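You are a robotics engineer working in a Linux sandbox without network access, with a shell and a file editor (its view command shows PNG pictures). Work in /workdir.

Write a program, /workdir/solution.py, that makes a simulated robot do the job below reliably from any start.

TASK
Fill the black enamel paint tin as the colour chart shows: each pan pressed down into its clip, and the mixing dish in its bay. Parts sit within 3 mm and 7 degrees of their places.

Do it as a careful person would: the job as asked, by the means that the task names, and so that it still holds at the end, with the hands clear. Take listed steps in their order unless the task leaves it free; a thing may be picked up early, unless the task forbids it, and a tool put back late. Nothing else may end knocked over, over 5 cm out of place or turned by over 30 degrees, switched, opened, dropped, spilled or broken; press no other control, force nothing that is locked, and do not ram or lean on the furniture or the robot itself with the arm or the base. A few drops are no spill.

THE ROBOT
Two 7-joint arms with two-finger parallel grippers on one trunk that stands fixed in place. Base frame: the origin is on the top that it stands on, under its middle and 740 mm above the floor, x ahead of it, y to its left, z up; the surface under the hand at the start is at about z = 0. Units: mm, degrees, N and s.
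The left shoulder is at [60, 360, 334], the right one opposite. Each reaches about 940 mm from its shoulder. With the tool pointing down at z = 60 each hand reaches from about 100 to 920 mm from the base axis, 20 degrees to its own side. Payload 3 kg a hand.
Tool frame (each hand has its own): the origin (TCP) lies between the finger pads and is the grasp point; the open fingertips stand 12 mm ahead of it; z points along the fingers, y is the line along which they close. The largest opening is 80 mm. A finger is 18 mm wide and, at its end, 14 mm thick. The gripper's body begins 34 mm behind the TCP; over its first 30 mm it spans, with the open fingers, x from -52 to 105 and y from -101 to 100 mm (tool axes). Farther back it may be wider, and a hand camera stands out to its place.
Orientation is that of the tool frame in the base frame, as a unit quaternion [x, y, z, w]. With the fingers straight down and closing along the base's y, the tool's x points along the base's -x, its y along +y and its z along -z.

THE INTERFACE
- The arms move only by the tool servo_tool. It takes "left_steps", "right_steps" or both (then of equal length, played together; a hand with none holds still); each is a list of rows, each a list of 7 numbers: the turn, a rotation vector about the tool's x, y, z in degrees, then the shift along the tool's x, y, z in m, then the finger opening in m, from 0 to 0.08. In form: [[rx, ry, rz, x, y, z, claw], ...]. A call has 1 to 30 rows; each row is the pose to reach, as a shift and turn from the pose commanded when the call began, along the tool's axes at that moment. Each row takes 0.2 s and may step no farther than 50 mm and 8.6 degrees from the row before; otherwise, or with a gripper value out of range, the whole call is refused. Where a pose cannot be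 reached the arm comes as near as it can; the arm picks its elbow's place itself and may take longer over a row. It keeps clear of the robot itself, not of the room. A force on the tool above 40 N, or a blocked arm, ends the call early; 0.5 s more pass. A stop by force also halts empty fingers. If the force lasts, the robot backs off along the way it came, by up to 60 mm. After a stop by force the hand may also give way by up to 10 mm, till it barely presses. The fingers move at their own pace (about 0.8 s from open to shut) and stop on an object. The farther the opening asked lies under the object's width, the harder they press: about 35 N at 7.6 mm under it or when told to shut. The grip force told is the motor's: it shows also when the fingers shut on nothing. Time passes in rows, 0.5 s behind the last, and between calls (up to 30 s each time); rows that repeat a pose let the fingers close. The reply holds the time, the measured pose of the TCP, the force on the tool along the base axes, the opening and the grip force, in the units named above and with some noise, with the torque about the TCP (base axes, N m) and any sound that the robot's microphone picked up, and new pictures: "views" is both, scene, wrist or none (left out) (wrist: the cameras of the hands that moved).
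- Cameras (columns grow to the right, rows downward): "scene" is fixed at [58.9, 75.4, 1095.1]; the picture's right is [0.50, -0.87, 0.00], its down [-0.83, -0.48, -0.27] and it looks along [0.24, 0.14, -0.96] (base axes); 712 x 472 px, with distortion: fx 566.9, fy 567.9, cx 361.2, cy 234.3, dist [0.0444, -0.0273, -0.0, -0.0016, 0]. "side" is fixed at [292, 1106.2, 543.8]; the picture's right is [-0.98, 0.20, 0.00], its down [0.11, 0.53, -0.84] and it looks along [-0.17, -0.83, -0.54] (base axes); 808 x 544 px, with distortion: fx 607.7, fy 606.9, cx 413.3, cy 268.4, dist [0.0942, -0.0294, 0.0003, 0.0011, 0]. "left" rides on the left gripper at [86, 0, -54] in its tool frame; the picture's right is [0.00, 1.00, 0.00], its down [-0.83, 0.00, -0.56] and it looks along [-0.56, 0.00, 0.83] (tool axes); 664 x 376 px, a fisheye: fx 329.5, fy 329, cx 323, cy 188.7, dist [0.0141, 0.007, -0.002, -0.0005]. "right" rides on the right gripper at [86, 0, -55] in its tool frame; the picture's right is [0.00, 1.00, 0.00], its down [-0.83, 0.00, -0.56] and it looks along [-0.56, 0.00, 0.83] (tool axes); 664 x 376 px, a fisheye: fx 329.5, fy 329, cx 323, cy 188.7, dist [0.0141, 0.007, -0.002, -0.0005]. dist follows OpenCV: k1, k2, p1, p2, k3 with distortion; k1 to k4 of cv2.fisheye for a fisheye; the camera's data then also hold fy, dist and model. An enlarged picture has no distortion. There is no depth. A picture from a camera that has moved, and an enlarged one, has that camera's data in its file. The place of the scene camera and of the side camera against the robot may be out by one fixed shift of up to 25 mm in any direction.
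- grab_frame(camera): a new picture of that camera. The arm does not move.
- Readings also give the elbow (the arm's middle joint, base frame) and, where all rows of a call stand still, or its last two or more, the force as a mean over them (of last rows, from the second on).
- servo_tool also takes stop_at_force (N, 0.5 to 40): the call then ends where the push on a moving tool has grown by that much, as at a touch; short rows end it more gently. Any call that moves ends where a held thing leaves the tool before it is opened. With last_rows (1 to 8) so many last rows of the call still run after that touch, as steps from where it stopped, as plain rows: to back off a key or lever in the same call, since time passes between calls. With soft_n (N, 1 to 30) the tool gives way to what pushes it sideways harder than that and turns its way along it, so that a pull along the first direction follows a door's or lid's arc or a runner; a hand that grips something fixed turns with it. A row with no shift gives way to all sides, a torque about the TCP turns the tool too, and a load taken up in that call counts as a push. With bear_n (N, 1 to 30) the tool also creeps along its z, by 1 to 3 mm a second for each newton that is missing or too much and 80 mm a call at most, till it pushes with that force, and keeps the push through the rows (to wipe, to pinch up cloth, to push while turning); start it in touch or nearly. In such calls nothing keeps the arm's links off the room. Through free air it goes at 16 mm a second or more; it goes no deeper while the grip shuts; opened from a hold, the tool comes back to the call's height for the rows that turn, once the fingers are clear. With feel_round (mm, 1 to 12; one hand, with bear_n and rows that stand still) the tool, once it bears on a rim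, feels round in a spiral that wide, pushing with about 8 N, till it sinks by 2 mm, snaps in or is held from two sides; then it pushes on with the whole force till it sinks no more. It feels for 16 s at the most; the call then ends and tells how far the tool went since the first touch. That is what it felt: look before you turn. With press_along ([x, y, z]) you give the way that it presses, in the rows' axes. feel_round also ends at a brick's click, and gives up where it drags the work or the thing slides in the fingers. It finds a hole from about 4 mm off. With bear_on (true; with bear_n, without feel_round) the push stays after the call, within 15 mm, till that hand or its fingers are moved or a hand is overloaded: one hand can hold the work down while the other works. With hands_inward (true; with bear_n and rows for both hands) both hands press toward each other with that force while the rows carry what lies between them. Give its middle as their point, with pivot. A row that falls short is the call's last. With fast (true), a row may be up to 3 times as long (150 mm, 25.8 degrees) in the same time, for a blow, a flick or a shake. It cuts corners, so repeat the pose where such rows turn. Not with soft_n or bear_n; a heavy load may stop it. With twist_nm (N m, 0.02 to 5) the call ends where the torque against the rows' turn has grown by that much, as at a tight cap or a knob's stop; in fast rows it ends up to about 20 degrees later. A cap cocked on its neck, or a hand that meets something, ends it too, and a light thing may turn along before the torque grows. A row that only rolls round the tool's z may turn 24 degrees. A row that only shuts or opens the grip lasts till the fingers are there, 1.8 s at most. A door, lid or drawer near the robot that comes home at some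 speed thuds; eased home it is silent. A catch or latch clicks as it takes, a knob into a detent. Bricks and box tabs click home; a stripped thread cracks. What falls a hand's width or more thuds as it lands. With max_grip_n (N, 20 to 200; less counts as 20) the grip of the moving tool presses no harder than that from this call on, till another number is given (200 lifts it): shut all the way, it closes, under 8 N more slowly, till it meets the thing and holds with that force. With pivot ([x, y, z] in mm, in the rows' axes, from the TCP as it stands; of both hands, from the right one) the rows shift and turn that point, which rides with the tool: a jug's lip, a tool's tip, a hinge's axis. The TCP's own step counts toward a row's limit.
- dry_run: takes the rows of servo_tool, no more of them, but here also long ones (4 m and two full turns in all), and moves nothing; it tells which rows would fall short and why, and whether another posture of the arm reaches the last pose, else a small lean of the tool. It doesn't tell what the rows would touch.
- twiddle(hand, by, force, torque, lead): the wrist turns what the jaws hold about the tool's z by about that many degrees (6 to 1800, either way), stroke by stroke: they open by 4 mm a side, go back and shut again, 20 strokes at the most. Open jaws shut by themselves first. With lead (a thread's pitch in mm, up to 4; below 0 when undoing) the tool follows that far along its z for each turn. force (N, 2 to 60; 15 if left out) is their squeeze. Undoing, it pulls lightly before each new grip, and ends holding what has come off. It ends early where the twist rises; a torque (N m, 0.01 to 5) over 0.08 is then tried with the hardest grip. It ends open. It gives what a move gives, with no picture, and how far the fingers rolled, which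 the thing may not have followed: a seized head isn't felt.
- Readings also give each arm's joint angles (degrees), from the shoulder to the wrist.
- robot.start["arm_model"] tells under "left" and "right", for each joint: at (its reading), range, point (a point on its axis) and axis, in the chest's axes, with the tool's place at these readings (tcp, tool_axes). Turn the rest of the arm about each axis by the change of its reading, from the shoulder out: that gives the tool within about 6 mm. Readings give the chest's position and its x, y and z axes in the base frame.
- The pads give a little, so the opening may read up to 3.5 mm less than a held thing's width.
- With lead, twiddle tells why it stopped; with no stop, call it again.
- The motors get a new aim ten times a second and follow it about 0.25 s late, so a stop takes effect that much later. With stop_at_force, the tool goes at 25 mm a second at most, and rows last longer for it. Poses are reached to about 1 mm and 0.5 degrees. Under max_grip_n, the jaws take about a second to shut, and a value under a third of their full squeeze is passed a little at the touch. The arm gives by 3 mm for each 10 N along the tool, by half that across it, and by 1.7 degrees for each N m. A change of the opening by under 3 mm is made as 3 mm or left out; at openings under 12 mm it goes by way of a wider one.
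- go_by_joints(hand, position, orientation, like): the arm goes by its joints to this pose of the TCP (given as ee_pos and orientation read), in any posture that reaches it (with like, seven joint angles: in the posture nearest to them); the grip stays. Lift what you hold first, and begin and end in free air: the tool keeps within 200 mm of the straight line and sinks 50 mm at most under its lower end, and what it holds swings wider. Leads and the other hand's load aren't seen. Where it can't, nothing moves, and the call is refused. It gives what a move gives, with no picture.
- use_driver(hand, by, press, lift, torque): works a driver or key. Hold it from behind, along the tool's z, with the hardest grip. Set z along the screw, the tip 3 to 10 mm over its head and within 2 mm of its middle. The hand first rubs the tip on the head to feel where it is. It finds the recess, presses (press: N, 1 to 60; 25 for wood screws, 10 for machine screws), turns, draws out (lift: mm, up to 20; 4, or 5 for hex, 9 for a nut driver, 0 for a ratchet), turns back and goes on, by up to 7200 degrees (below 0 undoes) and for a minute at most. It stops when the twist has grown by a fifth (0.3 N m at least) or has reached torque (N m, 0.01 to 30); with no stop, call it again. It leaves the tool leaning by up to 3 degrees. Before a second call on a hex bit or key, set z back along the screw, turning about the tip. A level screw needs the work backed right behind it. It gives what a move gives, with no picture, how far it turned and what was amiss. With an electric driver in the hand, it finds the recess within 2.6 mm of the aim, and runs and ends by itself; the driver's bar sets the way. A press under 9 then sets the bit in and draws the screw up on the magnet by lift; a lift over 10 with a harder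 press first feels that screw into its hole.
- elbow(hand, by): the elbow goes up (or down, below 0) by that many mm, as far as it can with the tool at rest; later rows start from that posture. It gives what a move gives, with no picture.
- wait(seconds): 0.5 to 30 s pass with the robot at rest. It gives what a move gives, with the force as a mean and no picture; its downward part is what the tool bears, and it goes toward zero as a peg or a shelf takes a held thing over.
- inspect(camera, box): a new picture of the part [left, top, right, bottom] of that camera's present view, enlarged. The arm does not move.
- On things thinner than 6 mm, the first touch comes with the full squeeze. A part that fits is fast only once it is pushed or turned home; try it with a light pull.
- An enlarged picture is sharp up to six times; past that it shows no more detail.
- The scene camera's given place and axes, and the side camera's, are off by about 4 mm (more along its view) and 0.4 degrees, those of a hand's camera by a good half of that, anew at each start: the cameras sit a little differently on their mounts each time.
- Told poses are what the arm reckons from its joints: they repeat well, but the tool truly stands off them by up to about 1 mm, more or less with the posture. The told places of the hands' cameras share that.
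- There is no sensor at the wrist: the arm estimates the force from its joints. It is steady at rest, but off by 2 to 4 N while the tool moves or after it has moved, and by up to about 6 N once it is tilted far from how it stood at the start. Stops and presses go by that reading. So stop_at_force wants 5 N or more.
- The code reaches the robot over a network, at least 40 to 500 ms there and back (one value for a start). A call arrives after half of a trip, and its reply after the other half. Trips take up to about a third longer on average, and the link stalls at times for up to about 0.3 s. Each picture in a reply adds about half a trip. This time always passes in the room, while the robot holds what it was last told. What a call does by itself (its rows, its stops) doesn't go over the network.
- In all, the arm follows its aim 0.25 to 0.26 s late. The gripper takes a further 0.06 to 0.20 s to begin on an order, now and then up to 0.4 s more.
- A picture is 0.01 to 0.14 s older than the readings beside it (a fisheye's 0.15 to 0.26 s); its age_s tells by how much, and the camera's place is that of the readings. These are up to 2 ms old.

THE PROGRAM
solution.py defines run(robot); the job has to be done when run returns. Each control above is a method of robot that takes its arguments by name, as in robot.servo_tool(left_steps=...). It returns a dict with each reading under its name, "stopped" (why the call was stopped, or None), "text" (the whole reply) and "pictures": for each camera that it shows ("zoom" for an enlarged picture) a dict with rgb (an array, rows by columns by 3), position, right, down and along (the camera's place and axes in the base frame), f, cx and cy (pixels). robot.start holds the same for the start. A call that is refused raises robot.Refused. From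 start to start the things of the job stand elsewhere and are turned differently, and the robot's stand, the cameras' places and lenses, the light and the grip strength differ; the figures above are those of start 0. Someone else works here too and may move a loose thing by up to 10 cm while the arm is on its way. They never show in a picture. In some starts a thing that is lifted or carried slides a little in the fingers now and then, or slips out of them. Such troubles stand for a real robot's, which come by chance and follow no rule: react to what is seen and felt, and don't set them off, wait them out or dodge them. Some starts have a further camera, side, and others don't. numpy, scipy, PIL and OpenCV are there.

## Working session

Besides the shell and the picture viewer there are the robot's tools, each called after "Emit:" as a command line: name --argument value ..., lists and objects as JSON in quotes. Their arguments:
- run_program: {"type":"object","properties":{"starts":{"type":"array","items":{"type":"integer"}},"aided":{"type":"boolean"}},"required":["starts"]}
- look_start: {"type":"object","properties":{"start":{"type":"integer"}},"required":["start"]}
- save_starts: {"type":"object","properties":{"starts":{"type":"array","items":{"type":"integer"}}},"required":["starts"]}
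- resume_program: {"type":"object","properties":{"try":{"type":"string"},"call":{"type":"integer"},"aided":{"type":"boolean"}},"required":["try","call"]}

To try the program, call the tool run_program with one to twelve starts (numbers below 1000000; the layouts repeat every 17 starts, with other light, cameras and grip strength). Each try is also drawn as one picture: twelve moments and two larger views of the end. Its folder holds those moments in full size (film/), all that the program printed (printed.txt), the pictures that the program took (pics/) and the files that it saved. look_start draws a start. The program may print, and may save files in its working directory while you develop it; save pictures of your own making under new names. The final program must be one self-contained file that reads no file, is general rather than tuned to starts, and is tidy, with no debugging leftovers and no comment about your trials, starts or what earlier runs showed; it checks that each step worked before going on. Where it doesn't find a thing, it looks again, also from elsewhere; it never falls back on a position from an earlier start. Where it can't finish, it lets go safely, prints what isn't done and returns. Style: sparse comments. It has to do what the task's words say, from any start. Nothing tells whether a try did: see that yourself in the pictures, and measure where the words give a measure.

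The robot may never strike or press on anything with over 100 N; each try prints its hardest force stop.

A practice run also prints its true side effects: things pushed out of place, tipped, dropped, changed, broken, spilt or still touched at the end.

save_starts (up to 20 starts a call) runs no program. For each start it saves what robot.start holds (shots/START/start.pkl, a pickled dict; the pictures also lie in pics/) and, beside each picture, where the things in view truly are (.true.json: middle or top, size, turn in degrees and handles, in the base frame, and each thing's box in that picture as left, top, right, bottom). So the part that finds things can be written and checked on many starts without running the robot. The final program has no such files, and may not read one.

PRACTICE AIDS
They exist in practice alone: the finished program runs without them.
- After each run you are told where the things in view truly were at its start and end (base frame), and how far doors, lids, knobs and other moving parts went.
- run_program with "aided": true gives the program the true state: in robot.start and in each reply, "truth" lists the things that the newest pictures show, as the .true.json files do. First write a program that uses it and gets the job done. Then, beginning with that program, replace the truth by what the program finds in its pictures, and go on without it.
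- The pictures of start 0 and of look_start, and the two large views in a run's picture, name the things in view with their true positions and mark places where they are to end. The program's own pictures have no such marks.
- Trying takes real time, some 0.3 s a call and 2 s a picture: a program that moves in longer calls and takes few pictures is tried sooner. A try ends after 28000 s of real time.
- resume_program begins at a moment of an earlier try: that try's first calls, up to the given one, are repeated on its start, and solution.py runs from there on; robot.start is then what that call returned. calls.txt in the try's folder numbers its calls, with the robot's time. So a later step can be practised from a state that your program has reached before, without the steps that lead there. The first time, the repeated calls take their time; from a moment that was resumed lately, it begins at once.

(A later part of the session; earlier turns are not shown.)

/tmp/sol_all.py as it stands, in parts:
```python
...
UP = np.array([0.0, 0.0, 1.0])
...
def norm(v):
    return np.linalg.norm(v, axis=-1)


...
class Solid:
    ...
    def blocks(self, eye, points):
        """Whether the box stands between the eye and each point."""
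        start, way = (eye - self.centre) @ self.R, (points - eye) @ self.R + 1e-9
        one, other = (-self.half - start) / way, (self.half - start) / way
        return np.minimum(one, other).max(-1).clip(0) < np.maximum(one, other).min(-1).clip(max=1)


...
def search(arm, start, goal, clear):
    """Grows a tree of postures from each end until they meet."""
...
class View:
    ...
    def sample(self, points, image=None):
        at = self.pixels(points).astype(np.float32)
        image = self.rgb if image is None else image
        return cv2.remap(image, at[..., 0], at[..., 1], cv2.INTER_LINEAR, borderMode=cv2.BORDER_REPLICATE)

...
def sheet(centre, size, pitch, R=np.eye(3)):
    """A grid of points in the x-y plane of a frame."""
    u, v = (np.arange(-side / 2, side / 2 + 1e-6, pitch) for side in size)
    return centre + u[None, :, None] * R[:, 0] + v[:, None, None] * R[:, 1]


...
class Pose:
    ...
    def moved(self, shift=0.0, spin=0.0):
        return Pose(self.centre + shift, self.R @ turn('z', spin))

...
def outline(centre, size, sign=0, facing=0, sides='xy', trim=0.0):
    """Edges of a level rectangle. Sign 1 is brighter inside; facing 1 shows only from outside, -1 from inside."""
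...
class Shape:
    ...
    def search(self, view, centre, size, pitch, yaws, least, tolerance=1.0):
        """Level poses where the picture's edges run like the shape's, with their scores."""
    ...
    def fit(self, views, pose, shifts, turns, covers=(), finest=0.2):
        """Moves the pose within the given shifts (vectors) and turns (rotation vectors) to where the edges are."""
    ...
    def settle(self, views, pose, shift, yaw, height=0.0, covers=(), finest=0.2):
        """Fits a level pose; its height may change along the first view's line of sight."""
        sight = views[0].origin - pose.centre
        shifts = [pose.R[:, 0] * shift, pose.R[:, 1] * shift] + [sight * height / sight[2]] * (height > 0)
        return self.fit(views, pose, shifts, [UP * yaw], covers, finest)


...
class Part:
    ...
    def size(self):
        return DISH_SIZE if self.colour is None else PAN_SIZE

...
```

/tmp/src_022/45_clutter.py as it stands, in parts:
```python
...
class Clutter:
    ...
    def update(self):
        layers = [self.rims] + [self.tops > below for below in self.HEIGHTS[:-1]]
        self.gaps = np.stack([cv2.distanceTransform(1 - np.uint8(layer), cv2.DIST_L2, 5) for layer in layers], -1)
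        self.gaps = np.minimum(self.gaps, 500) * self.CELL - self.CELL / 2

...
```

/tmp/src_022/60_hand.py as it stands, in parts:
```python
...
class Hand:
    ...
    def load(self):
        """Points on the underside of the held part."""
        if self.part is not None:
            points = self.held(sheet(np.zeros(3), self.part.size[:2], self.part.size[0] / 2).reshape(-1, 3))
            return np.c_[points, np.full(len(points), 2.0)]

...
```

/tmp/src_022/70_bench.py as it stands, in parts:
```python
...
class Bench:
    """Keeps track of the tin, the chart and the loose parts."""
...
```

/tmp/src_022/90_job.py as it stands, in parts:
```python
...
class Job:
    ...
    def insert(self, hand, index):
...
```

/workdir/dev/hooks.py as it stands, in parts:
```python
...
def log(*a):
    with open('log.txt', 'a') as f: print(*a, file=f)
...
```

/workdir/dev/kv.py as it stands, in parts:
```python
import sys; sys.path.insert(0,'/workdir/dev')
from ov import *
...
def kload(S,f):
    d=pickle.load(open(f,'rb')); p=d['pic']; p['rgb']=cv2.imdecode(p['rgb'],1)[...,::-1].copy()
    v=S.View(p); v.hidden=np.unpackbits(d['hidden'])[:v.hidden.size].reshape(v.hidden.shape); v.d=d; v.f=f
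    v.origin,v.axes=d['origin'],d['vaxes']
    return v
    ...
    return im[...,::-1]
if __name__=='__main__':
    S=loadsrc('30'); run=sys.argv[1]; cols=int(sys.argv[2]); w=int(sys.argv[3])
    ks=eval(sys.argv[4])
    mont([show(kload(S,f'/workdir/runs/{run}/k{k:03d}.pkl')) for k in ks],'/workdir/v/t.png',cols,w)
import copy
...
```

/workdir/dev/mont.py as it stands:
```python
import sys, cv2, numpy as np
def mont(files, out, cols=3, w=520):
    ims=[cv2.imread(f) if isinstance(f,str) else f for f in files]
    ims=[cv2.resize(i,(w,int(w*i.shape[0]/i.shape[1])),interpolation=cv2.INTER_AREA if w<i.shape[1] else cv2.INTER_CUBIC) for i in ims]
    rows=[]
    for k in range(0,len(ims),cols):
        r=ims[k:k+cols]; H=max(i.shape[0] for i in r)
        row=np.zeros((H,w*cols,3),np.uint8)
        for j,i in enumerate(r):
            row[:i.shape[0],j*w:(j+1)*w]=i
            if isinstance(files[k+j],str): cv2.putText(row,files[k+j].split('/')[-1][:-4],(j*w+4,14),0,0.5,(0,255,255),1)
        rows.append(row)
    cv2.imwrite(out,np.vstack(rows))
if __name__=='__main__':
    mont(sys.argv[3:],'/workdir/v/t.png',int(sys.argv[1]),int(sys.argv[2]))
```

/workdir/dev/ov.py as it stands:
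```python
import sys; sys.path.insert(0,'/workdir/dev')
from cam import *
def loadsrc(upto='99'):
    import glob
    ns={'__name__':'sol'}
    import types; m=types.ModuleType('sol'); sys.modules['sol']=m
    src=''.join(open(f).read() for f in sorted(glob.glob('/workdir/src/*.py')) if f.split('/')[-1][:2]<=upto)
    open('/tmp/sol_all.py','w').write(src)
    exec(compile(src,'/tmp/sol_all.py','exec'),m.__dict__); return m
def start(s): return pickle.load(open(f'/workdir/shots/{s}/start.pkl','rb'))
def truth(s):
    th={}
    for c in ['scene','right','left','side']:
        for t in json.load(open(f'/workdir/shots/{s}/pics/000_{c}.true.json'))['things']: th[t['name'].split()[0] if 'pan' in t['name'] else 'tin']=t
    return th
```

Emit:
run_program --starts '[2,3,10,13,15,16,18,20]'

```text
start 2: the program ran to its end; ended at 273 s after 211 calls; force stops 0; side effects: none; picture: runs/023_start2/film.png
truly, at the start (base frame, mm): black enamel paint tin middle [273.0, 160.0, 11.0], turned -89.0 degrees; lemon watercolour pan middle [401.0, 548.0, 6.0], turned 1.0 degrees; orange watercolour pan middle [76.0, 468.0, 6.0], turned -76.0 degrees; scarlet watercolour pan middle [263.0, -131.0, 12.0], turned 26.0 degrees; rose watercolour pan middle [236.0, 499.0, 12.0], turned -103.0 degrees; violet watercolour pan middle [84.0, 104.0, 6.0], turned -73.0 degrees; cobalt watercolour pan middle [288.0, -55.0, 12.0], turned 151.0 degrees; sky watercolour pan middle [246.0, -23.0, 12.0], turned -95.0 degrees; teal watercolour pan middle [158.0, 102.0, 6.0], turned 9.0 degrees; lime watercolour pan middle [408.0, 342.0, 6.0], turned -137.0 degrees; forest watercolour pan middle [79.0, 36.0, 6.0], turned 87.0 degrees; ochre watercolour pan middle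 [113.0, 237.0, 6.0], turned -6.0 degrees; sienna watercolour pan middle [408.0, 400.0, 6.0], turned -10.0 degrees; maroon watercolour pan middle [180.0, -224.0, 6.0], turned -166.0 degrees; grey watercolour pan middle [305.0, 568.0, 6.0], turned -79.0 degrees; black watercolour pan middle [85.0, -49.0, 6.0], turned -37.0 degrees
truly, at the end (base frame, mm): black enamel paint tin middle [273.0, 160.0, 11.0], turned -89.0 degrees; lemon watercolour pan middle [401.0, 548.0, 6.0], turned 1.0 degrees; orange watercolour pan middle [76.0, 468.0, 6.0], turned -76.0 degrees; scarlet watercolour pan middle [250.0, 119.0, 18.0], turned 127.0 degrees; rose watercolour pan middle [236.0, 499.0, 12.0], turned -103.0 degrees; violet watercolour pan middle [382.0, 131.0, 23.0], turned -156.0 degrees; cobalt watercolour pan middle [290.0, -51.0, 12.0], turned 98.0 degrees; sky watercolour pan middle [246.0, 51.0, 12.0], turned 42.0 degrees; teal watercolour pan middle [258.0, 71.0, 16.0], turned -175.0 degrees; lime watercolour pan middle [426.0, 318.0, 6.0], turned -133.0 degrees; forest watercolour pan middle [79.0, 36.0, 6.0], turned 87.0 degrees; ochre watercolour pan middle [113.0, 237.0, 6.0], turned -6.0 degrees; sienna watercolour pan middle [408.0, 400.0, 6.0], turned -10.0 degrees; maroon watercolour pan middle [180.0, -224.0, 6.0], turned -166.0 degrees; grey watercolour pan middle [305.0, 568.0, 6.0], turned -79.0 degrees; black watercolour pan middle [85.0, -49.0, 6.0], turned -37.0 degrees

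start 3: the program ran to its end; ended at 318 s after 197 calls; force stops 0; side effects: none; picture: runs/023_start3/film.png
truly, at the start (base frame, mm): black enamel paint tin middle [314.0, 67.0, 11.0], turned -168.0 degrees; lemon watercolour pan middle [449.0, 229.0, 6.0], turned -123.0 degrees; orange watercolour pan middle [441.0, 460.0, 6.0], turned -3.0 degrees; scarlet watercolour pan middle [315.0, -328.0, 6.0], turned -34.0 degrees; rose watercolour pan middle [513.0, 351.0, 6.0], turned -62.0 degrees; violet watercolour pan middle [440.0, -179.0, 6.0], turned 8.0 degrees; cobalt watercolour pan middle [404.0, -318.0, 6.0], turned -113.0 degrees; sky watercolour pan middle [296.0, -238.0, 12.0], turned -29.0 degrees; teal watercolour pan middle [251.0, 334.0, 12.0], turned 70.0 degrees; lime watercolour pan middle [164.0, 442.0, 6.0], turned -43.0 degrees; forest watercolour pan middle [293.0, -161.0, 12.0], turned -167.0 degrees; ochre watercolour pan middle [265.0, 489.0, 6.0], turned 80.0 degrees; sienna watercolour pan middle [351.0, 348.0, 12.0], turned -10.0 degrees; maroon watercolour pan middle [108.0, -103.0, 6.0], turned -152.0 degrees; grey watercolour pan middle [189.0, 387.0, 6.0], turned 140.0 degrees; black watercolour pan middle [169.0, -69.0, 6.0], turned 42.0 degrees
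truly, at the end (base frame, mm): black enamel paint tin middle [314.0, 67.0, 11.0], turned -168.0 degrees; lemon watercolour pan middle [449.0, 229.0, 6.0], turned -123.0 degrees; orange watercolour pan middle [111.0, -44.0, 6.0], turned 145.0 degrees; scarlet watercolour pan middle [315.0, -328.0, 6.0], turned -34.0 degrees; rose watercolour pan middle [280.0, 2.0, 26.0], turned -21.0 degrees; violet watercolour pan middle [440.0, -179.0, 6.0], turned 8.0 degrees; cobalt watercolour pan middle [404.0, -318.0, 6.0], turned -113.0 degrees; sky watercolour pan middle [380.0, 121.0, 21.0], turned 146.0 degrees; teal watercolour pan middle [251.0, 334.0, 12.0], turned 70.0 degrees; lime watercolour pan middle [164.0, 442.0, 6.0], turned -43.0 degrees; forest watercolour pan middle [293.0, -161.0, 12.0], turned -167.0 degrees; ochre watercolour pan middle [265.0, 489.0, 6.0], turned 80.0 degrees; sienna watercolour pan middle [335.0, 340.0, 12.0], turned 22.0 degrees; maroon watercolour pan middle [108.0, -103.0, 6.0], turned -152.0 degrees; grey watercolour pan middle [189.0, 387.0, 6.0], turned 140.0 degrees; black watercolour pan middle [399.0, 113.0, 18.0], turned 135.0 degrees

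start 10: the program ran to its end; ended at 227 s after 171 calls; force stops 0; side effects: none; picture: runs/023_start10/film.png
truly, at the start (base frame, mm): black enamel paint tin middle [296.0, 261.0, 11.0], turned -94.0 degrees; lemon watercolour pan middle [447.0, 469.0, 6.0], turned 104.0 degrees; orange watercolour pan middle [437.0, 591.0, 6.0], turned 45.0 degrees; scarlet watercolour pan middle [497.0, 94.0, 6.0], turned -66.0 degrees; rose watercolour pan middle [186.0, 605.0, 6.0], turned 114.0 degrees; violet watercolour pan middle [305.0, -187.0, 6.0], turned 157.0 degrees; cobalt watercolour pan middle [196.0, -145.0, 6.0], turned -36.0 degrees; sky watercolour pan middle [184.0, 205.0, 6.0], turned -21.0 degrees; teal watercolour pan middle [313.0, 550.0, 12.0], turned -118.0 degrees; lime watercolour pan middle [248.0, 570.0, 12.0], turned 8.0 degrees; forest watercolour pan middle [90.0, -41.0, 6.0], turned 35.0 degrees; ochre watercolour pan middle [294.0, 475.0, 12.0], turned 83.0 degrees; sienna watercolour pan middle [360.0, 571.0, 6.0], turned -1.0 degrees; maroon watercolour pan middle [462.0, -70.0, 6.0], turned 158.0 degrees; grey watercolour pan middle [284.0, 675.0, 6.0], turned 83.0 degrees; black watercolour pan middle [257.0, -127.0, 6.0], turned -159.0 degrees
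truly, at the end (base frame, mm): black enamel paint tin middle [296.0, 261.0, 11.0], turned -94.0 degrees; lemon watercolour pan middle [447.0, 469.0, 6.0], turned 104.0 degrees; orange watercolour pan middle [437.0, 591.0, 6.0], turned 45.0 degrees; scarlet watercolour pan middle [497.0, 94.0, 6.0], turned -66.0 degrees; rose watercolour pan middle [186.0, 605.0, 6.0], turned 114.0 degrees; violet watercolour pan middle [305.0, -187.0, 6.0], turned 157.0 degrees; cobalt watercolour pan middle [336.0, 256.0, 24.0], turned -4.0 degrees; sky watercolour pan middle [305.0, 333.0, 20.0], turned -26.0 degrees; teal watercolour pan middle [313.0, 550.0, 12.0], turned -118.0 degrees; lime watercolour pan middle [248.0, 570.0, 12.0], turned 8.0 degrees; forest watercolour pan middle [90.0, -41.0, 6.0], turned 35.0 degrees; ochre watercolour pan middle [294.0, 475.0, 12.0], turned 83.0 degrees; sienna watercolour pan middle [360.0, 571.0, 6.0], turned -1.0 degrees; maroon watercolour pan middle [470.0, -78.0, 6.0], turned 130.0 degrees; grey watercolour pan middle [427.0, 220.0, 19.0], turned 167.0 degrees; black watercolour pan middle [257.0, -127.0, 6.0], turned -159.0 degrees

start 13: the program ran to its end; ended at 318 s after 225 calls; force stops 0; side effects: none; picture: runs/023_start13/film.png
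truly, at the start (base frame, mm): black enamel paint tin middle [280.0, 147.0, 11.0], turned -90.0 degrees; lemon watercolour pan middle [372.0, 324.0, 6.0], turned -160.0 degrees; orange watercolour pan middle [384.0, 468.0, 6.0], turned 99.0 degrees; scarlet watercolour pan middle [91.0, -122.0, 6.0], turned -175.0 degrees; rose watercolour pan middle [244.0, 410.0, 12.0], turned -31.0 degrees; violet watercolour pan middle [389.0, -266.0, 6.0], turned 125.0 degrees; cobalt watercolour pan middle [303.0, -108.0, 12.0], turned 72.0 degrees; sky watercolour pan middle [179.0, -264.0, 6.0], turned 170.0 degrees; teal watercolour pan middle [260.0, 573.0, 6.0], turned -101.0 degrees; lime watercolour pan middle [435.0, 373.0, 6.0], turned 171.0 degrees; forest watercolour pan middle [256.0, -25.0, 12.0], turned -8.0 degrees; ochre watercolour pan middle [331.0, 549.0, 6.0], turned 9.0 degrees; sienna watercolour pan middle [107.0, 214.0, 6.0], turned 99.0 degrees; maroon watercolour pan middle [247.0, -133.0, 12.0], turned 0.0 degrees; grey watercolour pan middle [255.0, 351.0, 12.0], turned -64.0 degrees; black watercolour pan middle [73.0, -178.0, 6.0], turned -148.0 degrees
truly, at the end (base frame, mm): black enamel paint tin middle [280.0, 147.0, 11.0], turned -90.0 degrees; lemon watercolour pan middle [372.0, 324.0, 6.0], turned -160.0 degrees; orange watercolour pan middle [384.0, 468.0, 6.0], turned 99.0 degrees; scarlet watercolour pan middle [284.0, 103.0, 19.0], turned 30.0 degrees; rose watercolour pan middle [244.0, 410.0, 12.0], turned -31.0 degrees; violet watercolour pan middle [285.0, 67.0, 16.0], turned -2.0 degrees; cobalt watercolour pan middle [308.0, -113.0, 12.0], turned 19.0 degrees; sky watercolour pan middle [179.0, -264.0, 6.0], turned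 170.0 degrees; teal watercolour pan middle [263.0, 577.0, 6.0], turned -123.0 degrees; lime watercolour pan middle [435.0, 373.0, 6.0], turned 171.0 degrees; forest watercolour pan middle [256.0, -25.0, 12.0], turned -7.0 degrees; ochre watercolour pan middle [331.0, 549.0, 6.0], turned 9.0 degrees; sienna watercolour pan middle [107.0, 214.0, 6.0], turned 99.0 degrees; maroon watercolour pan middle [282.0, 143.0, 20.0], turned -59.0 degrees; grey watercolour pan middle [403.0, 192.0, 19.0], turned -91.0 degrees; black watercolour pan middle [73.0, -178.0, 6.0], turned -148.0 degrees

start 15: the program ran to its end; ended at 365 s after 252 calls; force stops 0; side effects: none; picture: runs/023_start15/film.png
truly, at the start (base frame, mm): black enamel paint tin middle [359.0, 200.0, 11.0], turned 164.0 degrees; lemon watercolour pan middle [122.0, 250.0, 6.0], turned -140.0 degrees; orange watercolour pan middle [150.0, 202.0, 6.0], turned -109.0 degrees; scarlet watercolour pan middle [261.0, -283.0, 6.0], turned 116.0 degrees; rose watercolour pan middle [287.0, 571.0, 6.0], turned 35.0 degrees; violet watercolour pan middle [383.0, -216.0, 6.0], turned 82.0 degrees; cobalt watercolour pan middle [484.0, -45.0, 6.0], turned 164.0 degrees; sky watercolour pan middle [361.0, -266.0, 6.0], turned 20.0 degrees; teal watercolour pan middle [142.0, 108.0, 6.0], turned -39.0 degrees; lime watercolour pan middle [467.0, 388.0, 6.0], turned 144.0 degrees; forest watercolour pan middle [148.0, -26.0, 6.0], turned -144.0 degrees; ochre watercolour pan middle [145.0, 541.0, 6.0], turned -90.0 degrees; sienna watercolour pan middle [81.0, 576.0, 6.0], turned -152.0 degrees; maroon watercolour pan middle [237.0, 8.0, 6.0], turned -93.0 degrees; grey watercolour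 pan middle [449.0, 488.0, 6.0], turned -103.0 degrees; black watercolour pan middle [83.0, -153.0, 6.0], turned -145.0 degrees
truly, at the end (base frame, mm): black enamel paint tin middle [359.0, 200.0, 11.0], turned 164.0 degrees; lemon watercolour pan middle [122.0, 250.0, 6.0], turned -140.0 degrees; orange watercolour pan middle [148.0, 196.0, 6.0], turned -110.0 degrees; scarlet watercolour pan middle [261.0, -283.0, 6.0], turned 116.0 degrees; rose watercolour pan middle [473.0, 185.0, 21.0], turned 52.0 degrees; violet watercolour pan middle [383.0, -216.0, 6.0], turned 82.0 degrees; cobalt watercolour pan middle [481.0, -51.0, 6.0], turned 180.0 degrees; sky watercolour pan middle [330.0, 182.0, 17.0], turned -106.0 degrees; teal watercolour pan middle [142.0, 114.0, 6.0], turned 76.0 degrees; lime watercolour pan middle [467.0, 388.0, 6.0], turned 144.0 degrees; forest watercolour pan middle [416.0, 182.0, 20.0], turned -85.0 degrees; ochre watercolour pan middle [145.0, 541.0, 6.0], turned -90.0 degrees; sienna watercolour pan middle [81.0, 576.0, 6.0], turned -152.0 degrees; maroon watercolour pan middle [237.0, 8.0, 6.0], turned -93.0 degrees; grey watercolour pan middle [287.0, 236.0, 16.0], turned 47.0 degrees; black watercolour pan middle [83.0, -153.0, 6.0], turned -145.0 degrees

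start 16: the program ran to its end; ended at 312 s after 225 calls; force stops 0; side effects: none; picture: runs/023_start16/film.png
truly, at the start (base frame, mm): black enamel paint tin middle [361.0, 123.0, 11.0], turned -3.0 degrees; lemon watercolour pan middle [217.0, 337.0, 12.0], turned -116.0 degrees; orange watercolour pan middle [330.0, 586.0, 6.0], turned 25.0 degrees; scarlet watercolour pan middle [270.0, -178.0, 12.0], turned 7.0 degrees; rose watercolour pan middle [472.0, 387.0, 6.0], turned 9.0 degrees; violet watercolour pan middle [409.0, -261.0, 6.0], turned -46.0 degrees; cobalt watercolour pan middle [350.0, -299.0, 6.0], turned -147.0 degrees; sky watercolour pan middle [459.0, -37.0, 6.0], turned 71.0 degrees; teal watercolour pan middle [371.0, 357.0, 6.0], turned 101.0 degrees; lime watercolour pan middle [261.0, 384.0, 12.0], turned -121.0 degrees; forest watercolour pan middle [101.0, -194.0, 6.0], turned -144.0 degrees; ochre watercolour pan middle [397.0, 493.0, 6.0], turned 121.0 degrees; sienna watercolour pan middle [254.0, 545.0, 6.0], turned -105.0 degrees; maroon watercolour pan middle [103.0, 56.0, 6.0], turned -158.0 degrees; grey watercolour pan middle [229.0, 491.0, 6.0], turned 116.0 degrees; black watercolour pan middle [268.0, -104.0, 12.0], turned -3.0 degrees
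truly, at the end (base frame, mm): black enamel paint tin middle [361.0, 123.0, 11.0], turned -3.0 degrees; lemon watercolour pan middle [217.0, 337.0, 12.0], turned -116.0 degrees; orange watercolour pan middle [330.0, 586.0, 6.0], turned 25.0 degrees; scarlet watercolour pan middle [273.0, -173.0, 12.0], turned 57.0 degrees; rose watercolour pan middle [464.0, 144.0, 12.0], turned 0.0 degrees; violet watercolour pan middle [409.0, -261.0, 6.0], turned -46.0 degrees; cobalt watercolour pan middle [350.0, -299.0, 6.0], turned -147.0 degrees; sky watercolour pan middle [485.0, 180.0, 27.0], turned 47.0 degrees; teal watercolour pan middle [371.0, 357.0, 6.0], turned 101.0 degrees; lime watercolour pan middle [453.0, 94.0, 12.0], turned -157.0 degrees; forest watercolour pan middle [101.0, -194.0, 6.0], turned -144.0 degrees; ochre watercolour pan middle [397.0, 493.0, 6.0], turned 121.0 degrees; sienna watercolour pan middle [255.0, 549.0, 6.0], turned -104.0 degrees; maroon watercolour pan middle [103.0, 56.0, 6.0], turned -158.0 degrees; grey watercolour pan middle [229.0, 491.0, 6.0], turned 116.0 degrees; black watercolour pan middle [373.0, 171.0, 18.0], turned -93.0 degrees

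start 18: the program ran to its end; ended at 322 s after 235 calls; force stops 0; side effects: none; picture: runs/023_start18/film.png
truly, at the start (base frame, mm): black enamel paint tin middle [310.0, 163.0, 11.0], turned -87.0 degrees; lemon watercolour pan middle [239.0, 487.0, 12.0], turned 144.0 degrees; orange watercolour pan middle [325.0, 447.0, 6.0], turned -82.0 degrees; scarlet watercolour pan middle [324.0, -33.0, 12.0], turned 146.0 degrees; rose watercolour pan middle [387.0, 419.0, 6.0], turned 94.0 degrees; violet watercolour pan middle [338.0, -261.0, 6.0], turned -116.0 degrees; cobalt watercolour pan middle [260.0, -268.0, 6.0], turned 32.0 degrees; sky watercolour pan middle [538.0, -36.0, 6.0], turned -130.0 degrees; teal watercolour pan middle [359.0, 569.0, 6.0], turned -137.0 degrees; lime watercolour pan middle [177.0, 396.0, 12.0], turned -26.0 degrees; forest watercolour pan middle [232.0, -128.0, 12.0], turned 17.0 degrees; ochre watercolour pan middle [236.0, 435.0, 12.0], turned -61.0 degrees; sienna watercolour pan middle [335.0, 403.0, 6.0], turned 79.0 degrees; maroon watercolour pan middle [122.0, 54.0, 6.0], turned -56.0 degrees; grey watercolour pan middle [196.0, 240.0, 6.0], turned -109.0 degrees; black watercolour pan middle [158.0, -205.0, 6.0], turned -12.0 degrees
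truly, at the end (base frame, mm): black enamel paint tin middle [310.0, 163.0, 11.0], turned -87.0 degrees; lemon watercolour pan middle [239.0, 487.0, 12.0], turned 144.0 degrees; orange watercolour pan middle [325.0, 447.0, 6.0], turned -82.0 degrees; scarlet watercolour pan middle [318.0, 63.0, 12.0], turned 168.0 degrees; rose watercolour pan middle [337.0, 54.0, 17.0], turned -13.0 degrees; violet watercolour pan middle [365.0, -241.0, 10.0], turned 77.0 degrees; cobalt watercolour pan middle [260.0, -268.0, 6.0], turned 32.0 degrees; sky watercolour pan middle [425.0, 247.0, 20.0], turned -103.0 degrees; teal watercolour pan middle [385.0, 620.0, 6.0], turned -128.0 degrees; lime watercolour pan middle [177.0, 396.0, 12.0], turned -26.0 degrees; forest watercolour pan middle [232.0, -128.0, 12.0], turned 17.0 degrees; ochre watercolour pan middle [236.0, 435.0, 12.0], turned -61.0 degrees; sienna watercolour pan middle [466.0, 205.0, 19.0], turned -175.0 degrees; maroon watercolour pan middle [122.0, 54.0, 6.0], turned -56.0 degrees; grey watercolour pan middle [196.0, 240.0, 6.0], turned -109.0 degrees; black watercolour pan middle [158.0, -205.0, 6.0], turned -12.0 degrees

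start 20: the program ran to its end; ended at 256 s after 193 calls; force stops 0; side effects: none; picture: runs/023_start20/film.png
truly, at the start (base frame, mm): black enamel paint tin middle [314.0, 67.0, 11.0], turned -168.0 degrees; lemon watercolour pan middle [449.0, 229.0, 6.0], turned -123.0 degrees; orange watercolour pan middle [441.0, 460.0, 6.0], turned -3.0 degrees; scarlet watercolour pan middle [315.0, -329.0, 6.0], turned -34.0 degrees; rose watercolour pan middle [513.0, 351.0, 6.0], turned -62.0 degrees; violet watercolour pan middle [440.0, -179.0, 6.0], turned 8.0 degrees; cobalt watercolour pan middle [404.0, -319.0, 6.0], turned -113.0 degrees; sky watercolour pan middle [296.0, -238.0, 12.0], turned -29.0 degrees; teal watercolour pan middle [252.0, 334.0, 12.0], turned 70.0 degrees; lime watercolour pan middle [164.0, 442.0, 6.0], turned -43.0 degrees; forest watercolour pan middle [293.0, -161.0, 12.0], turned -167.0 degrees; ochre watercolour pan middle [265.0, 489.0, 6.0], turned 80.0 degrees; sienna watercolour pan middle [351.0, 348.0, 12.0], turned -11.0 degrees; maroon watercolour pan middle [108.0, -103.0, 6.0], turned -152.0 degrees; grey watercolour pan middle [189.0, 387.0, 6.0], turned 140.0 degrees; black watercolour pan middle [169.0, -69.0, 6.0], turned 42.0 degrees
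truly, at the end (base frame, mm): black enamel paint tin middle [314.0, 67.0, 11.0], turned -168.0 degrees; lemon watercolour pan middle [449.0, 229.0, 6.0], turned -123.0 degrees; orange watercolour pan middle [220.0, 22.0, 12.0], turned -122.0 degrees; scarlet watercolour pan middle [315.0, -329.0, 6.0], turned -34.0 degrees; rose watercolour pan middle [342.0, 50.0, 18.0], turned -24.0 degrees; violet watercolour pan middle [440.0, -179.0, 6.0], turned 8.0 degrees; cobalt watercolour pan middle [404.0, -319.0, 6.0], turned -113.0 degrees; sky watercolour pan middle [342.0, 96.0, 18.0], turned -40.0 degrees; teal watercolour pan middle [252.0, 334.0, 12.0], turned 70.0 degrees; lime watercolour pan middle [164.0, 442.0, 6.0], turned -43.0 degrees; forest watercolour pan middle [293.0, -161.0, 12.0], turned -167.0 degrees; ochre watercolour pan middle [265.0, 489.0, 6.0], turned 80.0 degrees; sienna watercolour pan middle [314.0, 347.0, 16.0], turned 148.0 degrees; maroon watercolour pan middle [108.0, -103.0, 6.0], turned -152.0 degrees; grey watercolour pan middle [189.0, 387.0, 6.0], turned 140.0 degrees; black watercolour pan middle [309.0, 64.0, 18.0], turned -76.0 degrees
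```

```bash
cd /workdir && cat > dev/drops.py <<'E'
import sys; sys.path.insert(0,'/workdir/dev')
from kv import *
import re
np.set_printoptions(suppress=True,linewidth=200)
STARTS=(2,3,10,13,15,16,18,20)
def drops(s,run='023'):
    out=[]; cur=None; lens={}
    for l in open(f'/workdir/runs/{run}_start{s}/log.txt'):
        if l.startswith('DROP'):
            cur=dict(s=s,index=int(l.split()[1]),at=np.array(l.split('[')[1].split(']')[0].split(),float),h=float(l.split('[')[2].split(']')[0].split()[2]),ks=[]); out.append(cur)
        elif l.startswith('picture') and cur and 'zoom' in l: cur['ks'].append((int(l.split()[1]),l.split()[2]))
        elif l.startswith('AFTER'): cur['found']='False' not in l; cur=None
        elif l.startswith('TROUBLE'): cur=None
        elif l.startswith('lens'): lens[l.split()[1]]=np.array(l.split('[')[1].split(']')[0].split(),float)
    return out
def tin(S,s,run='023'): return S.Pose(*pickle.load(open(f'/workdir/runs/{run}_start{s}/tin.pkl','rb'))['tin'])
def views(S,d,run='023'):
    vs=[kload(S,f"/workdir/runs/{run}_start{d['s']}/k{k:03d}.pkl") for k,_ in d['ks']]
    for v in vs: v.level=max(np.percentile(v.rgb[::4,::4],85),60.)
    return vs
if __name__=='__main__':
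    S=loadsrc('40'); ims=[]
    for s in STARTS:
        for n,d in enumerate(drops(s)):
            v=views(S,d)[-1]; G=S.sheet(d['at']*[1,1,0]+[0,0,15],(190,190),0.8); im=v.sample(G)[::-1,:,::-1].copy()
            cv2.putText(im,f"{s}.{n} i{d['index']} h{d['h']:.0f} {len(d['ks'])}v {'F' if d.get('found') else '-'}",(3,14),0,.5,(0,0,255),1); ims.append(im)
    while len(ims)%8: ims.append(ims[0]*0)
    cv2.imwrite('/workdir/v/t.png',np.vstack([np.hstack(ims[i:i+8]) for i in range(0,len(ims),8)]))
E
python3 dev/drops.py; grep -c TROUBLE runs/023_start*/log.txt | tr '\n' ' '
```

```text
runs/023_start10/log.txt:0 runs/023_start13/log.txt:0 runs/023_start15/log.txt:1 runs/023_start16/log.txt:0 runs/023_start18/log.txt:0 runs/023_start2/log.txt:0 runs/023_start20/log.txt:0 runs/023_start3/log.txt:0 
```

View /workdir/v/t.png

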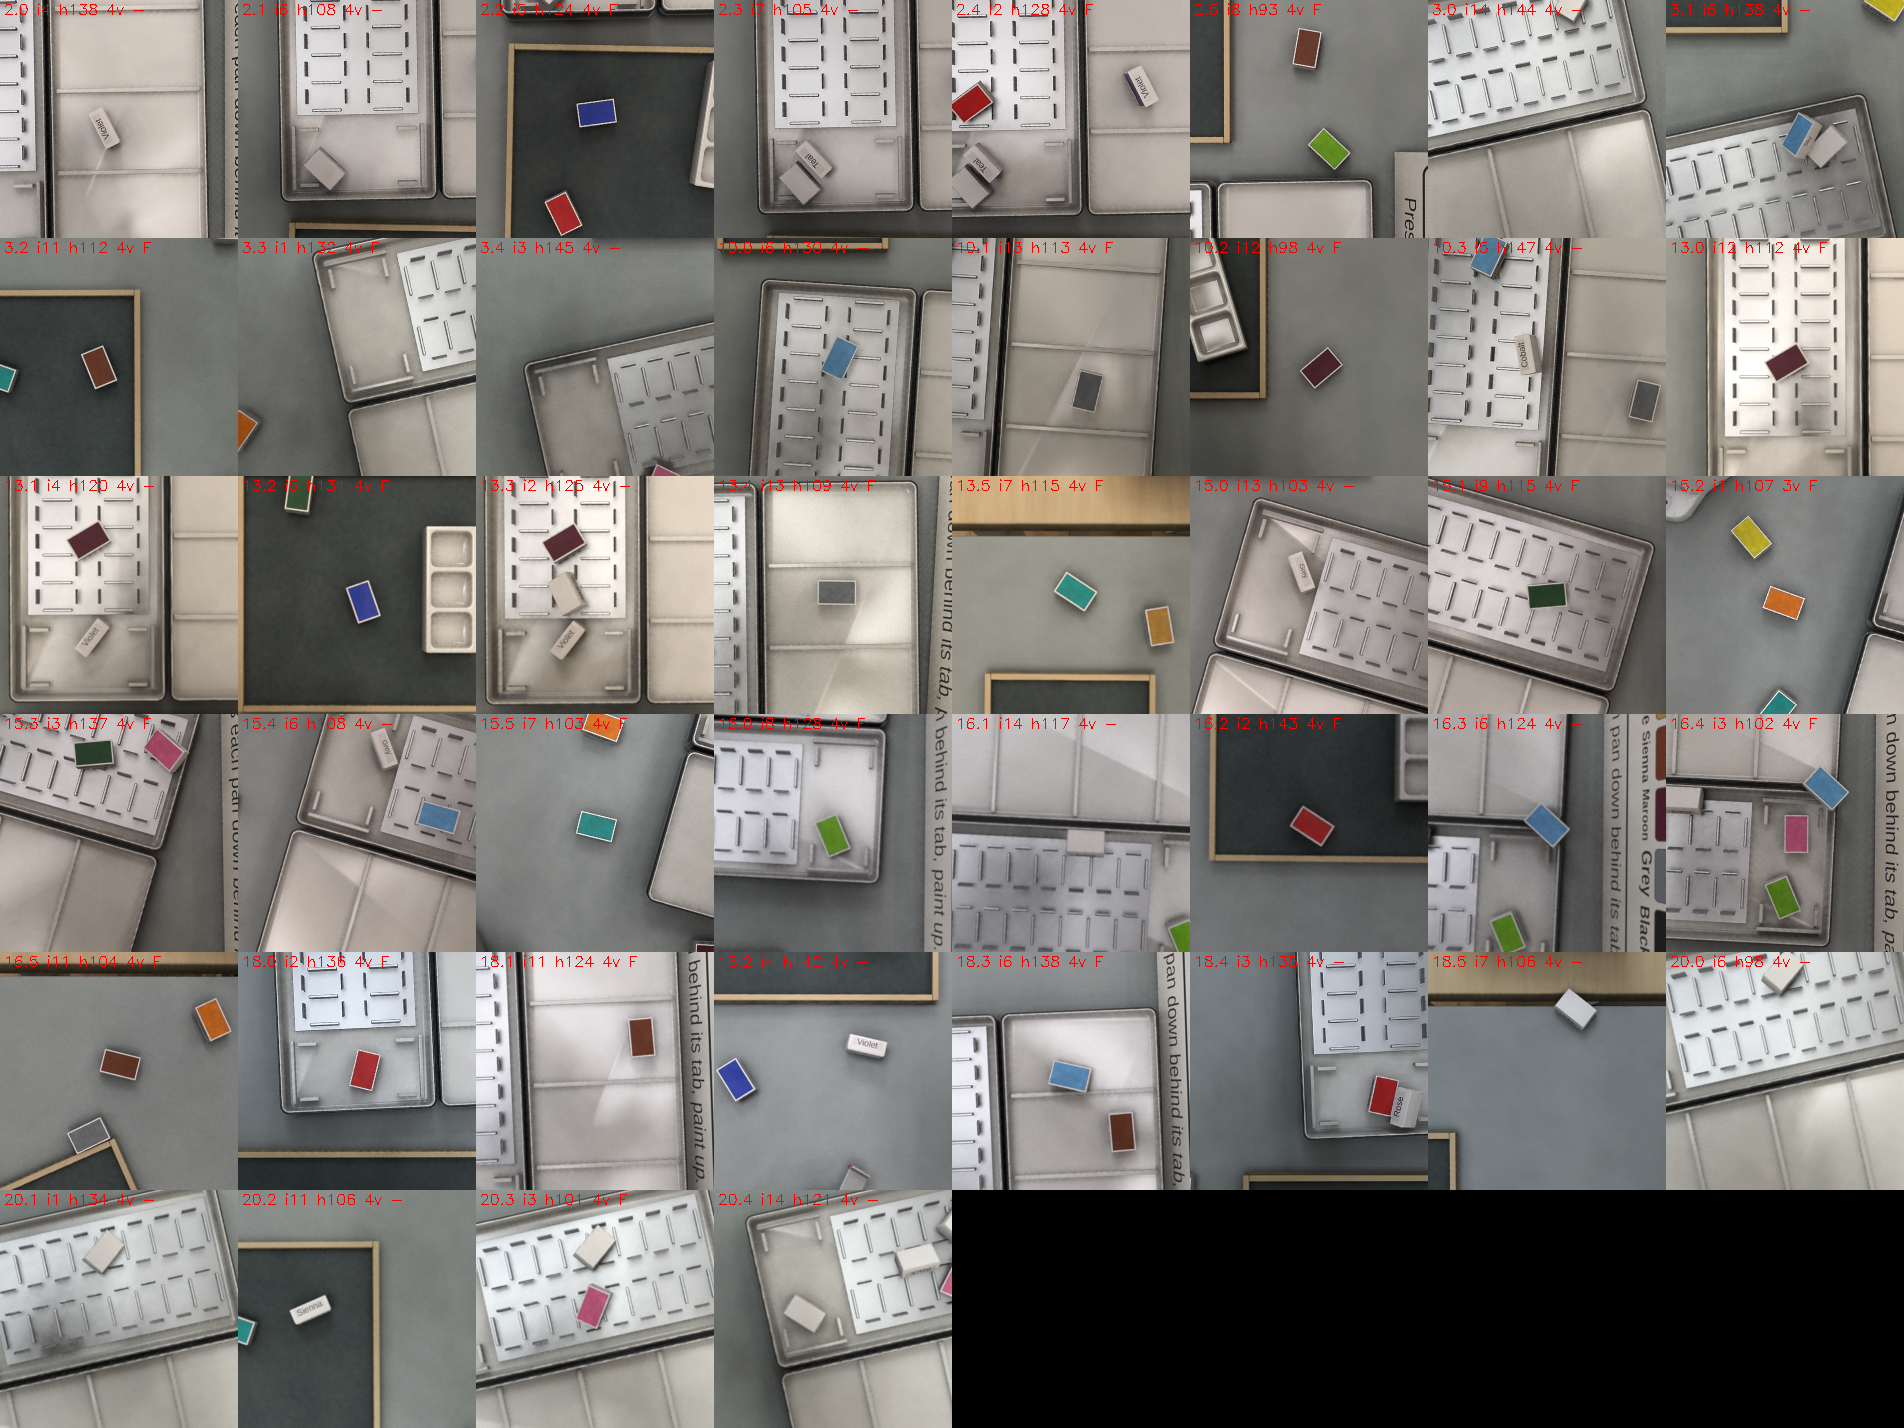

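```bash
cd /workdir
ls runs/023_start2 | grep -v "^k" ; cat > dev/t_block.py <<'E'
import sys,time; sys.path.insert(0,'/workdir/dev')
from drops import *
from multiprocessing import Pool
cv2.setNumThreads(1)
S=loadsrc('40'); from types import SimpleNamespace
globals().update({k:getattr(S,k) for k in 'Shape outline Pose UP norm turn yaw_of sheet patch'.split()})
def block(size):
    sh=Shape(outline([0,0,size[2]],np.array(size)-0.25,trim=1)+outline([0,0,0],np.array(size)-0.25,facing=1,trim=1),10); sh.size=np.array(size); return sh
FLAT,TIP=block((19.,30,12)),block((12.,30,19))
def cands(views,centre,size):
    out=[]
    for sh in (FLAT,TIP):
        for i,view in enumerate(views):
            for sc,pose in sh.search(view,centre*[1,1,0]+(sh.size[2]+9)*UP,size,0.9,range(0,180,6),0.25)[:14]:
                vs=views[i:]+views[:i]
                pose,met=sh.settle(vs,pose.moved(9*UP),2,5,12,finest=1)
                out.append((met.mean(),sh,pose,sc))
    return out
def job(d):
    t=time.time(); vs=views(S,d)[:-1]; C=sorted(cands(vs,d['at'],260),key=lambda c:-c[0]); t1=time.time()-t; R=[]
    for m,sh,pose,sc in C[:45]:
        for sp,tl,fin in ((2.5,16,1.1),(1.5,7,0.3)):
            pose,met=sh.fit(vs,pose,sp*np.eye(3),[pose.R[:,0]*tl,pose.R[:,1]*tl,UP*tl/3],finest=fin)
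        R.append((sh is TIP,pose.centre,pose.R,met,m,sc))
    return R,t1,time.time()-t
if __name__=='__main__':
    D=[d for s in STARTS for d in drops(s)]
    with Pool(2) as P: R=P.map(job,D,1)
    print(np.mean([r[1:] for r in R],0)); pickle.dump([r[0] for r in R],open('/tmp/blocks.pkl','wb'))
E
time python3 dev/t_block.py
```

```text
calls.txt
film
film.png
log.txt
pics
printed.txt
solution.py
tin.pkl
[ 7.19972312 15.65101859]
real	5m45.282s
user	11m7.238s
sys	0m17.093s
```

```bash
cd /workdir && cat >> dev/drops.py <<'E'
T={2:{4:(382,131,23),6:(246,51,12),7:(258,71,16),2:(250,119,18),5:(290,-51,12),8:(426,318,6)},
3:{14:(399,113,18),6:(380,121,21),11:(335,340,12),1:(111,-44,6),3:(280,2,26)},
10:{6:(305,333,20),13:(427,220,19),12:(470,-78,6),5:(336,256,24)},
13:{12:(282,143,20),4:(285,67,16),5:(308,-113,12),2:(284,103,19),13:(403,192,19),7:(263,577,6)},
15:{13:(287,236,16),9:(416,182,20),1:(148,196,6),3:(473,185,21),6:(330,182,17),7:(142,114,6)},
16:{8:(453,94,12),14:(373,171,18),2:(273,-173,12),6:(485,180,27),3:(464,144,12),11:(255,549,6)},
18:{2:(318,63,12),11:(466,205,19),4:(365,-241,10),6:(425,247,20),3:(337,54,17),7:(385,620,6)},
20:{6:(342,96,18),1:(220,22,12),11:(314,347,16),3:(342,50,18),14:(309,64,18)}}
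def known(S,s):
    d=pickle.load(open(f'/tmp/bench{s%17}.pkl','rb'))
    return np.array([p.pose.centre+[0,0,6] for p in d['loose'] if p.colour is not None]+list(T[s].values()))
E
cat > /tmp/e1.py <<'E'
import sys; sys.path.insert(0,'/workdir/dev')
from drops import *
S=loadsrc('40'); R=pickle.load(open('/tmp/blocks.pkl','rb')); D=[d for s in STARTS for d in drops(s)]
def sc(met): return np.sort(met)[:int(len(met)*.6)].mean() if len(met)>20 else 0
for d,r in zip(D,R):
    t=np.array(T[d['s']][d['index']]); K=known(S,d['s'])
    C=[(sc(met),tip,c+Rm[:,2]*(9.5 if tip else 6),np.degrees(np.arccos(Rm[2,2])),met,k,s0) for k,(tip,c,Rm,met,m,s0) in enumerate(r)]
    C.sort(key=lambda c:-c[0])
    g=[c for c in C if np.linalg.norm(c[2]-t)<12]; f=[c for c in C if np.linalg.norm((K-c[2])[:,:2],axis=1).min()>20]
    fm=lambda c:f"{c[0]:.2f} {c[4].mean():.2f} {'T' if c[1] else 'F'} n{len(c[4])} k{c[5]} s{c[6]:.2f} tilt{c[3]:.0f}"
    print(d['s'],d['index'],'off',round(np.abs(t-d['at'])[:2].max()),'|',g and fm(g[0]),g and (g[0][2]-t).round(),'| alt',next((f'{c[0]:.2f}' for c in g if c[1]!=g[0][1]),''),'| false',f and f'{f[0][0]:.2f}',f and f[0][2].round())
E
python3 /tmp/e1.py
```

```text
2 4 off 11 | 0.49 0.60 T n32 k10 s0.67 tilt3 [ 1. -1. -2.] | alt  | false 0.51 [299. 110.   5.]
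2 6 off 41 | 0.46 0.57 F n37 k39 s0.67 tilt5 [ 2.  0. -1.] | alt  | false 0.70 [297. 224.   5.]
2 5 off 5 | 0.76 0.81 F n41 k5 s0.84 tilt4 [-0. -0.  0.] | alt 0.39 | false 0.53 [217.  59.   6.]
2 7 off 31 | 0.57 0.67 T n32 k17 s0.67 tilt3 [ 1. -0. -1.] | alt  | false 0.68 [297. 224.   5.]
2 2 off 78 | 0.59 0.69 F n40 k5 s0.74 tilt13 [-0. -1. -1.] | alt  | false 0.61 [298. 224.   5.]
2 8 off 24 | 0.69 0.75 F n39 k0 s0.75 tilt2 [-0. -1.  1.] | alt 0.36 | false 0.55 [297. 269.   2.]
3 14 off 90 | 0.34 0.49 F n42 k42 s0.50 tilt19 [-1.  4.  2.] | alt  | false 0.59 [260.  82.   9.]
3 6 off 14 | [] [] | alt  | false 0.53 [328.  96.  10.]
3 11 off 16 | 0.71 0.78 F n42 k0 s0.88 tilt4 [0. 1. 1.] | alt 0.28 | false 0.17 [361. 386.   7.]
3 1 off 97 | 0.61 0.70 F n40 k5 s0.80 tilt10 [2. 1. 1.] | alt 0.33 | false 0.54 [325.  95.   5.]
3 3 off 102 | 0.45 0.57 F n42 k29 s0.65 tilt24 [-0.  0. -2.] | alt  | false 0.51 [325.  97.  13.]
10 6 off 5 | 0.52 0.62 F n42 k0 s0.65 tilt3 [-0. -1. -2.] | alt  | false 0.52 [321. 232.   7.]
10 13 off 27 | 0.60 0.68 F n42 k2 s0.70 tilt2 [-0. -0. -3.] | alt  | false 0.54 [323. 300.   1.]
10 12 off 9 | 0.66 0.75 F n39 k2 s0.80 tilt8 [ 1. -1. -1.] | alt 0.37 | false 0.42 [379. -26.  16.]
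10 5 off 14 | 0.45 0.57 T n32 k41 s0.58 tilt9 [ 1. -1. -2.] | alt  | false 0.57 [324. 299.  -1.]
13 12 off 5 | 0.46 0.59 F n39 k2 s0.74 tilt10 [-1.  2. -0.] | alt 0.28 | false 0.49 [305. 190.   6.]
13 4 off 33 | 0.42 0.52 T n30 k19 s0.72 tilt2 [-1.  1. -0.] | alt  | false 0.51 [255. 189.   4.]
13 5 off 6 | 0.69 0.75 F n41 k5 s0.89 tilt4 [-1.  1.  1.] | alt 0.31 | false 0.35 [ 376. -128.   22.]
13 2 off 21 | 0.41 0.52 F n43 k33 s0.69 tilt9 [-1.  1. -2.] | alt  | false 0.51 [255. 212.   5.]
13 13 off 3 | 0.51 0.61 F n42 k6 s0.74 tilt5 [-0.  0. -2.] | alt  | false 0.51 [304. 165.   5.]
13 7 off 4 | 0.63 0.70 F n41 k2 s0.82 tilt5 [-2.  0.  1.] | alt 0.36 | false 0.22 [205. 508.  -2.]
15 13 off 18 | 0.44 0.56 T n36 k2 s0.65 tilt2 [-1. -1. -1.] | alt  | false 0.47 [363. 227.   7.]
15 9 off 0 | 0.51 0.64 F n42 k2 s0.73 tilt2 [ 1. -0. -2.] | alt 0.31 | false 0.53 [341. 233.   6.]
15 1 off 6 | 0.69 0.75 F n24 k2 s0.78 tilt17 [ 1.  4. -3.] | alt 0.42 | false 0.54 [265. 289.  12.]
15 3 off 65 | [] [] | alt  | false 0.58 [319. 238.   5.]
15 6 off 65 | 0.59 0.68 F n40 k15 s0.73 tilt14 [ 0. -0. -1.] | alt  | false 0.55 [319. 238.   5.]
15 7 off 6 | 0.56 0.69 F n42 k7 s0.77 tilt5 [-0. -1. -0.] | alt 0.37 | false 0.42 [225. -17.   8.]
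16 8 off 1 | 0.49 0.59 F n39 k3 s0.77 tilt4 [-0. -2. -2.] | alt  | false 0.50 [364. 147.   2.]
16 14 off 10 | 0.42 0.52 F n43 k15 s0.59 tilt5 [-0.  4.  2.] | alt  | false 0.49 [251. 102.   5.]
16 2 off 5 | 0.60 0.70 F n43 k0 s0.89 tilt7 [ 1. -1.  1.] | alt 0.38 | false 0.50 [367. -73.  12.]
16 6 off 7 | 0.50 0.58 F n40 k2 s0.81 tilt8 [-0. -0. -1.] | alt  | false 0.43 [409.  94.   3.]
16 3 off 9 | 0.52 0.62 F n43 k11 s0.78 tilt8 [ 1. -1. -2.] | alt  | false 0.53 [321. 150.   4.]
16 11 off 5 | 0.63 0.73 F n43 k0 s0.82 tilt4 [-0. -1. -0.] | alt 0.38 | false 0.29 [244. 465.   2.]
18 2 off 4 | 0.61 0.70 F n40 k0 s0.78 tilt5 [ 2.  2. -3.] | alt 0.34 | false 0.56 [284. 182.   3.]
18 11 off 37 | 0.57 0.66 F n39 k1 s0.75 tilt3 [-1.  1. -4.] | alt  | false 0.53 [332. 183.   5.]
18 4 off 27 | 0.69 0.75 T n32 k0 s0.77 tilt2 [ 0.  1. -1.] | alt 0.34 | false 0.43 [ 379. -138.   15.]
18 6 off 6 | 0.54 0.62 F n41 k3 s0.83 tilt2 [-1.  1. -0.] | alt 0.28 | false 0.50 [509. 186.  19.]
18 3 off 79 | 0.29 0.46 F n42 k41 s0.58 tilt9 [0. 2. 2.] | alt  | false 0.54 [334. 162.   3.]
18 7 off 51 | 0.64 0.72 F n42 k9 s0.73 tilt3 [-2. -0. -1.] | alt 0.30 | false 0.21 [413. 619.   3.]
20 6 off 78 | 0.43 0.53 F n35 k15 s0.55 tilt15 [ 1. -1. -1.] | alt  | false 0.55 [272.  31.   7.]
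20 1 off 135 | [] [] | alt  | false 0.60 [260.  80.   6.]
20 11 off 36 | 0.74 0.79 T n34 k2 s0.86 tilt1 [ 0.  0. -1.] | alt 0.41 | false 0.16 [363. 242.  22.]
20 3 off 2 | 0.49 0.58 F n40 k27 s0.79 tilt23 [ 2. -1. -0.] | alt  | false 0.57 [260.  80.   7.]
20 14 off 66 | 0.53 0.61 F n34 k4 s0.60 tilt10 [ 0.  1. -2.] | alt  | false 0.53 [272.  31.   2.]
```

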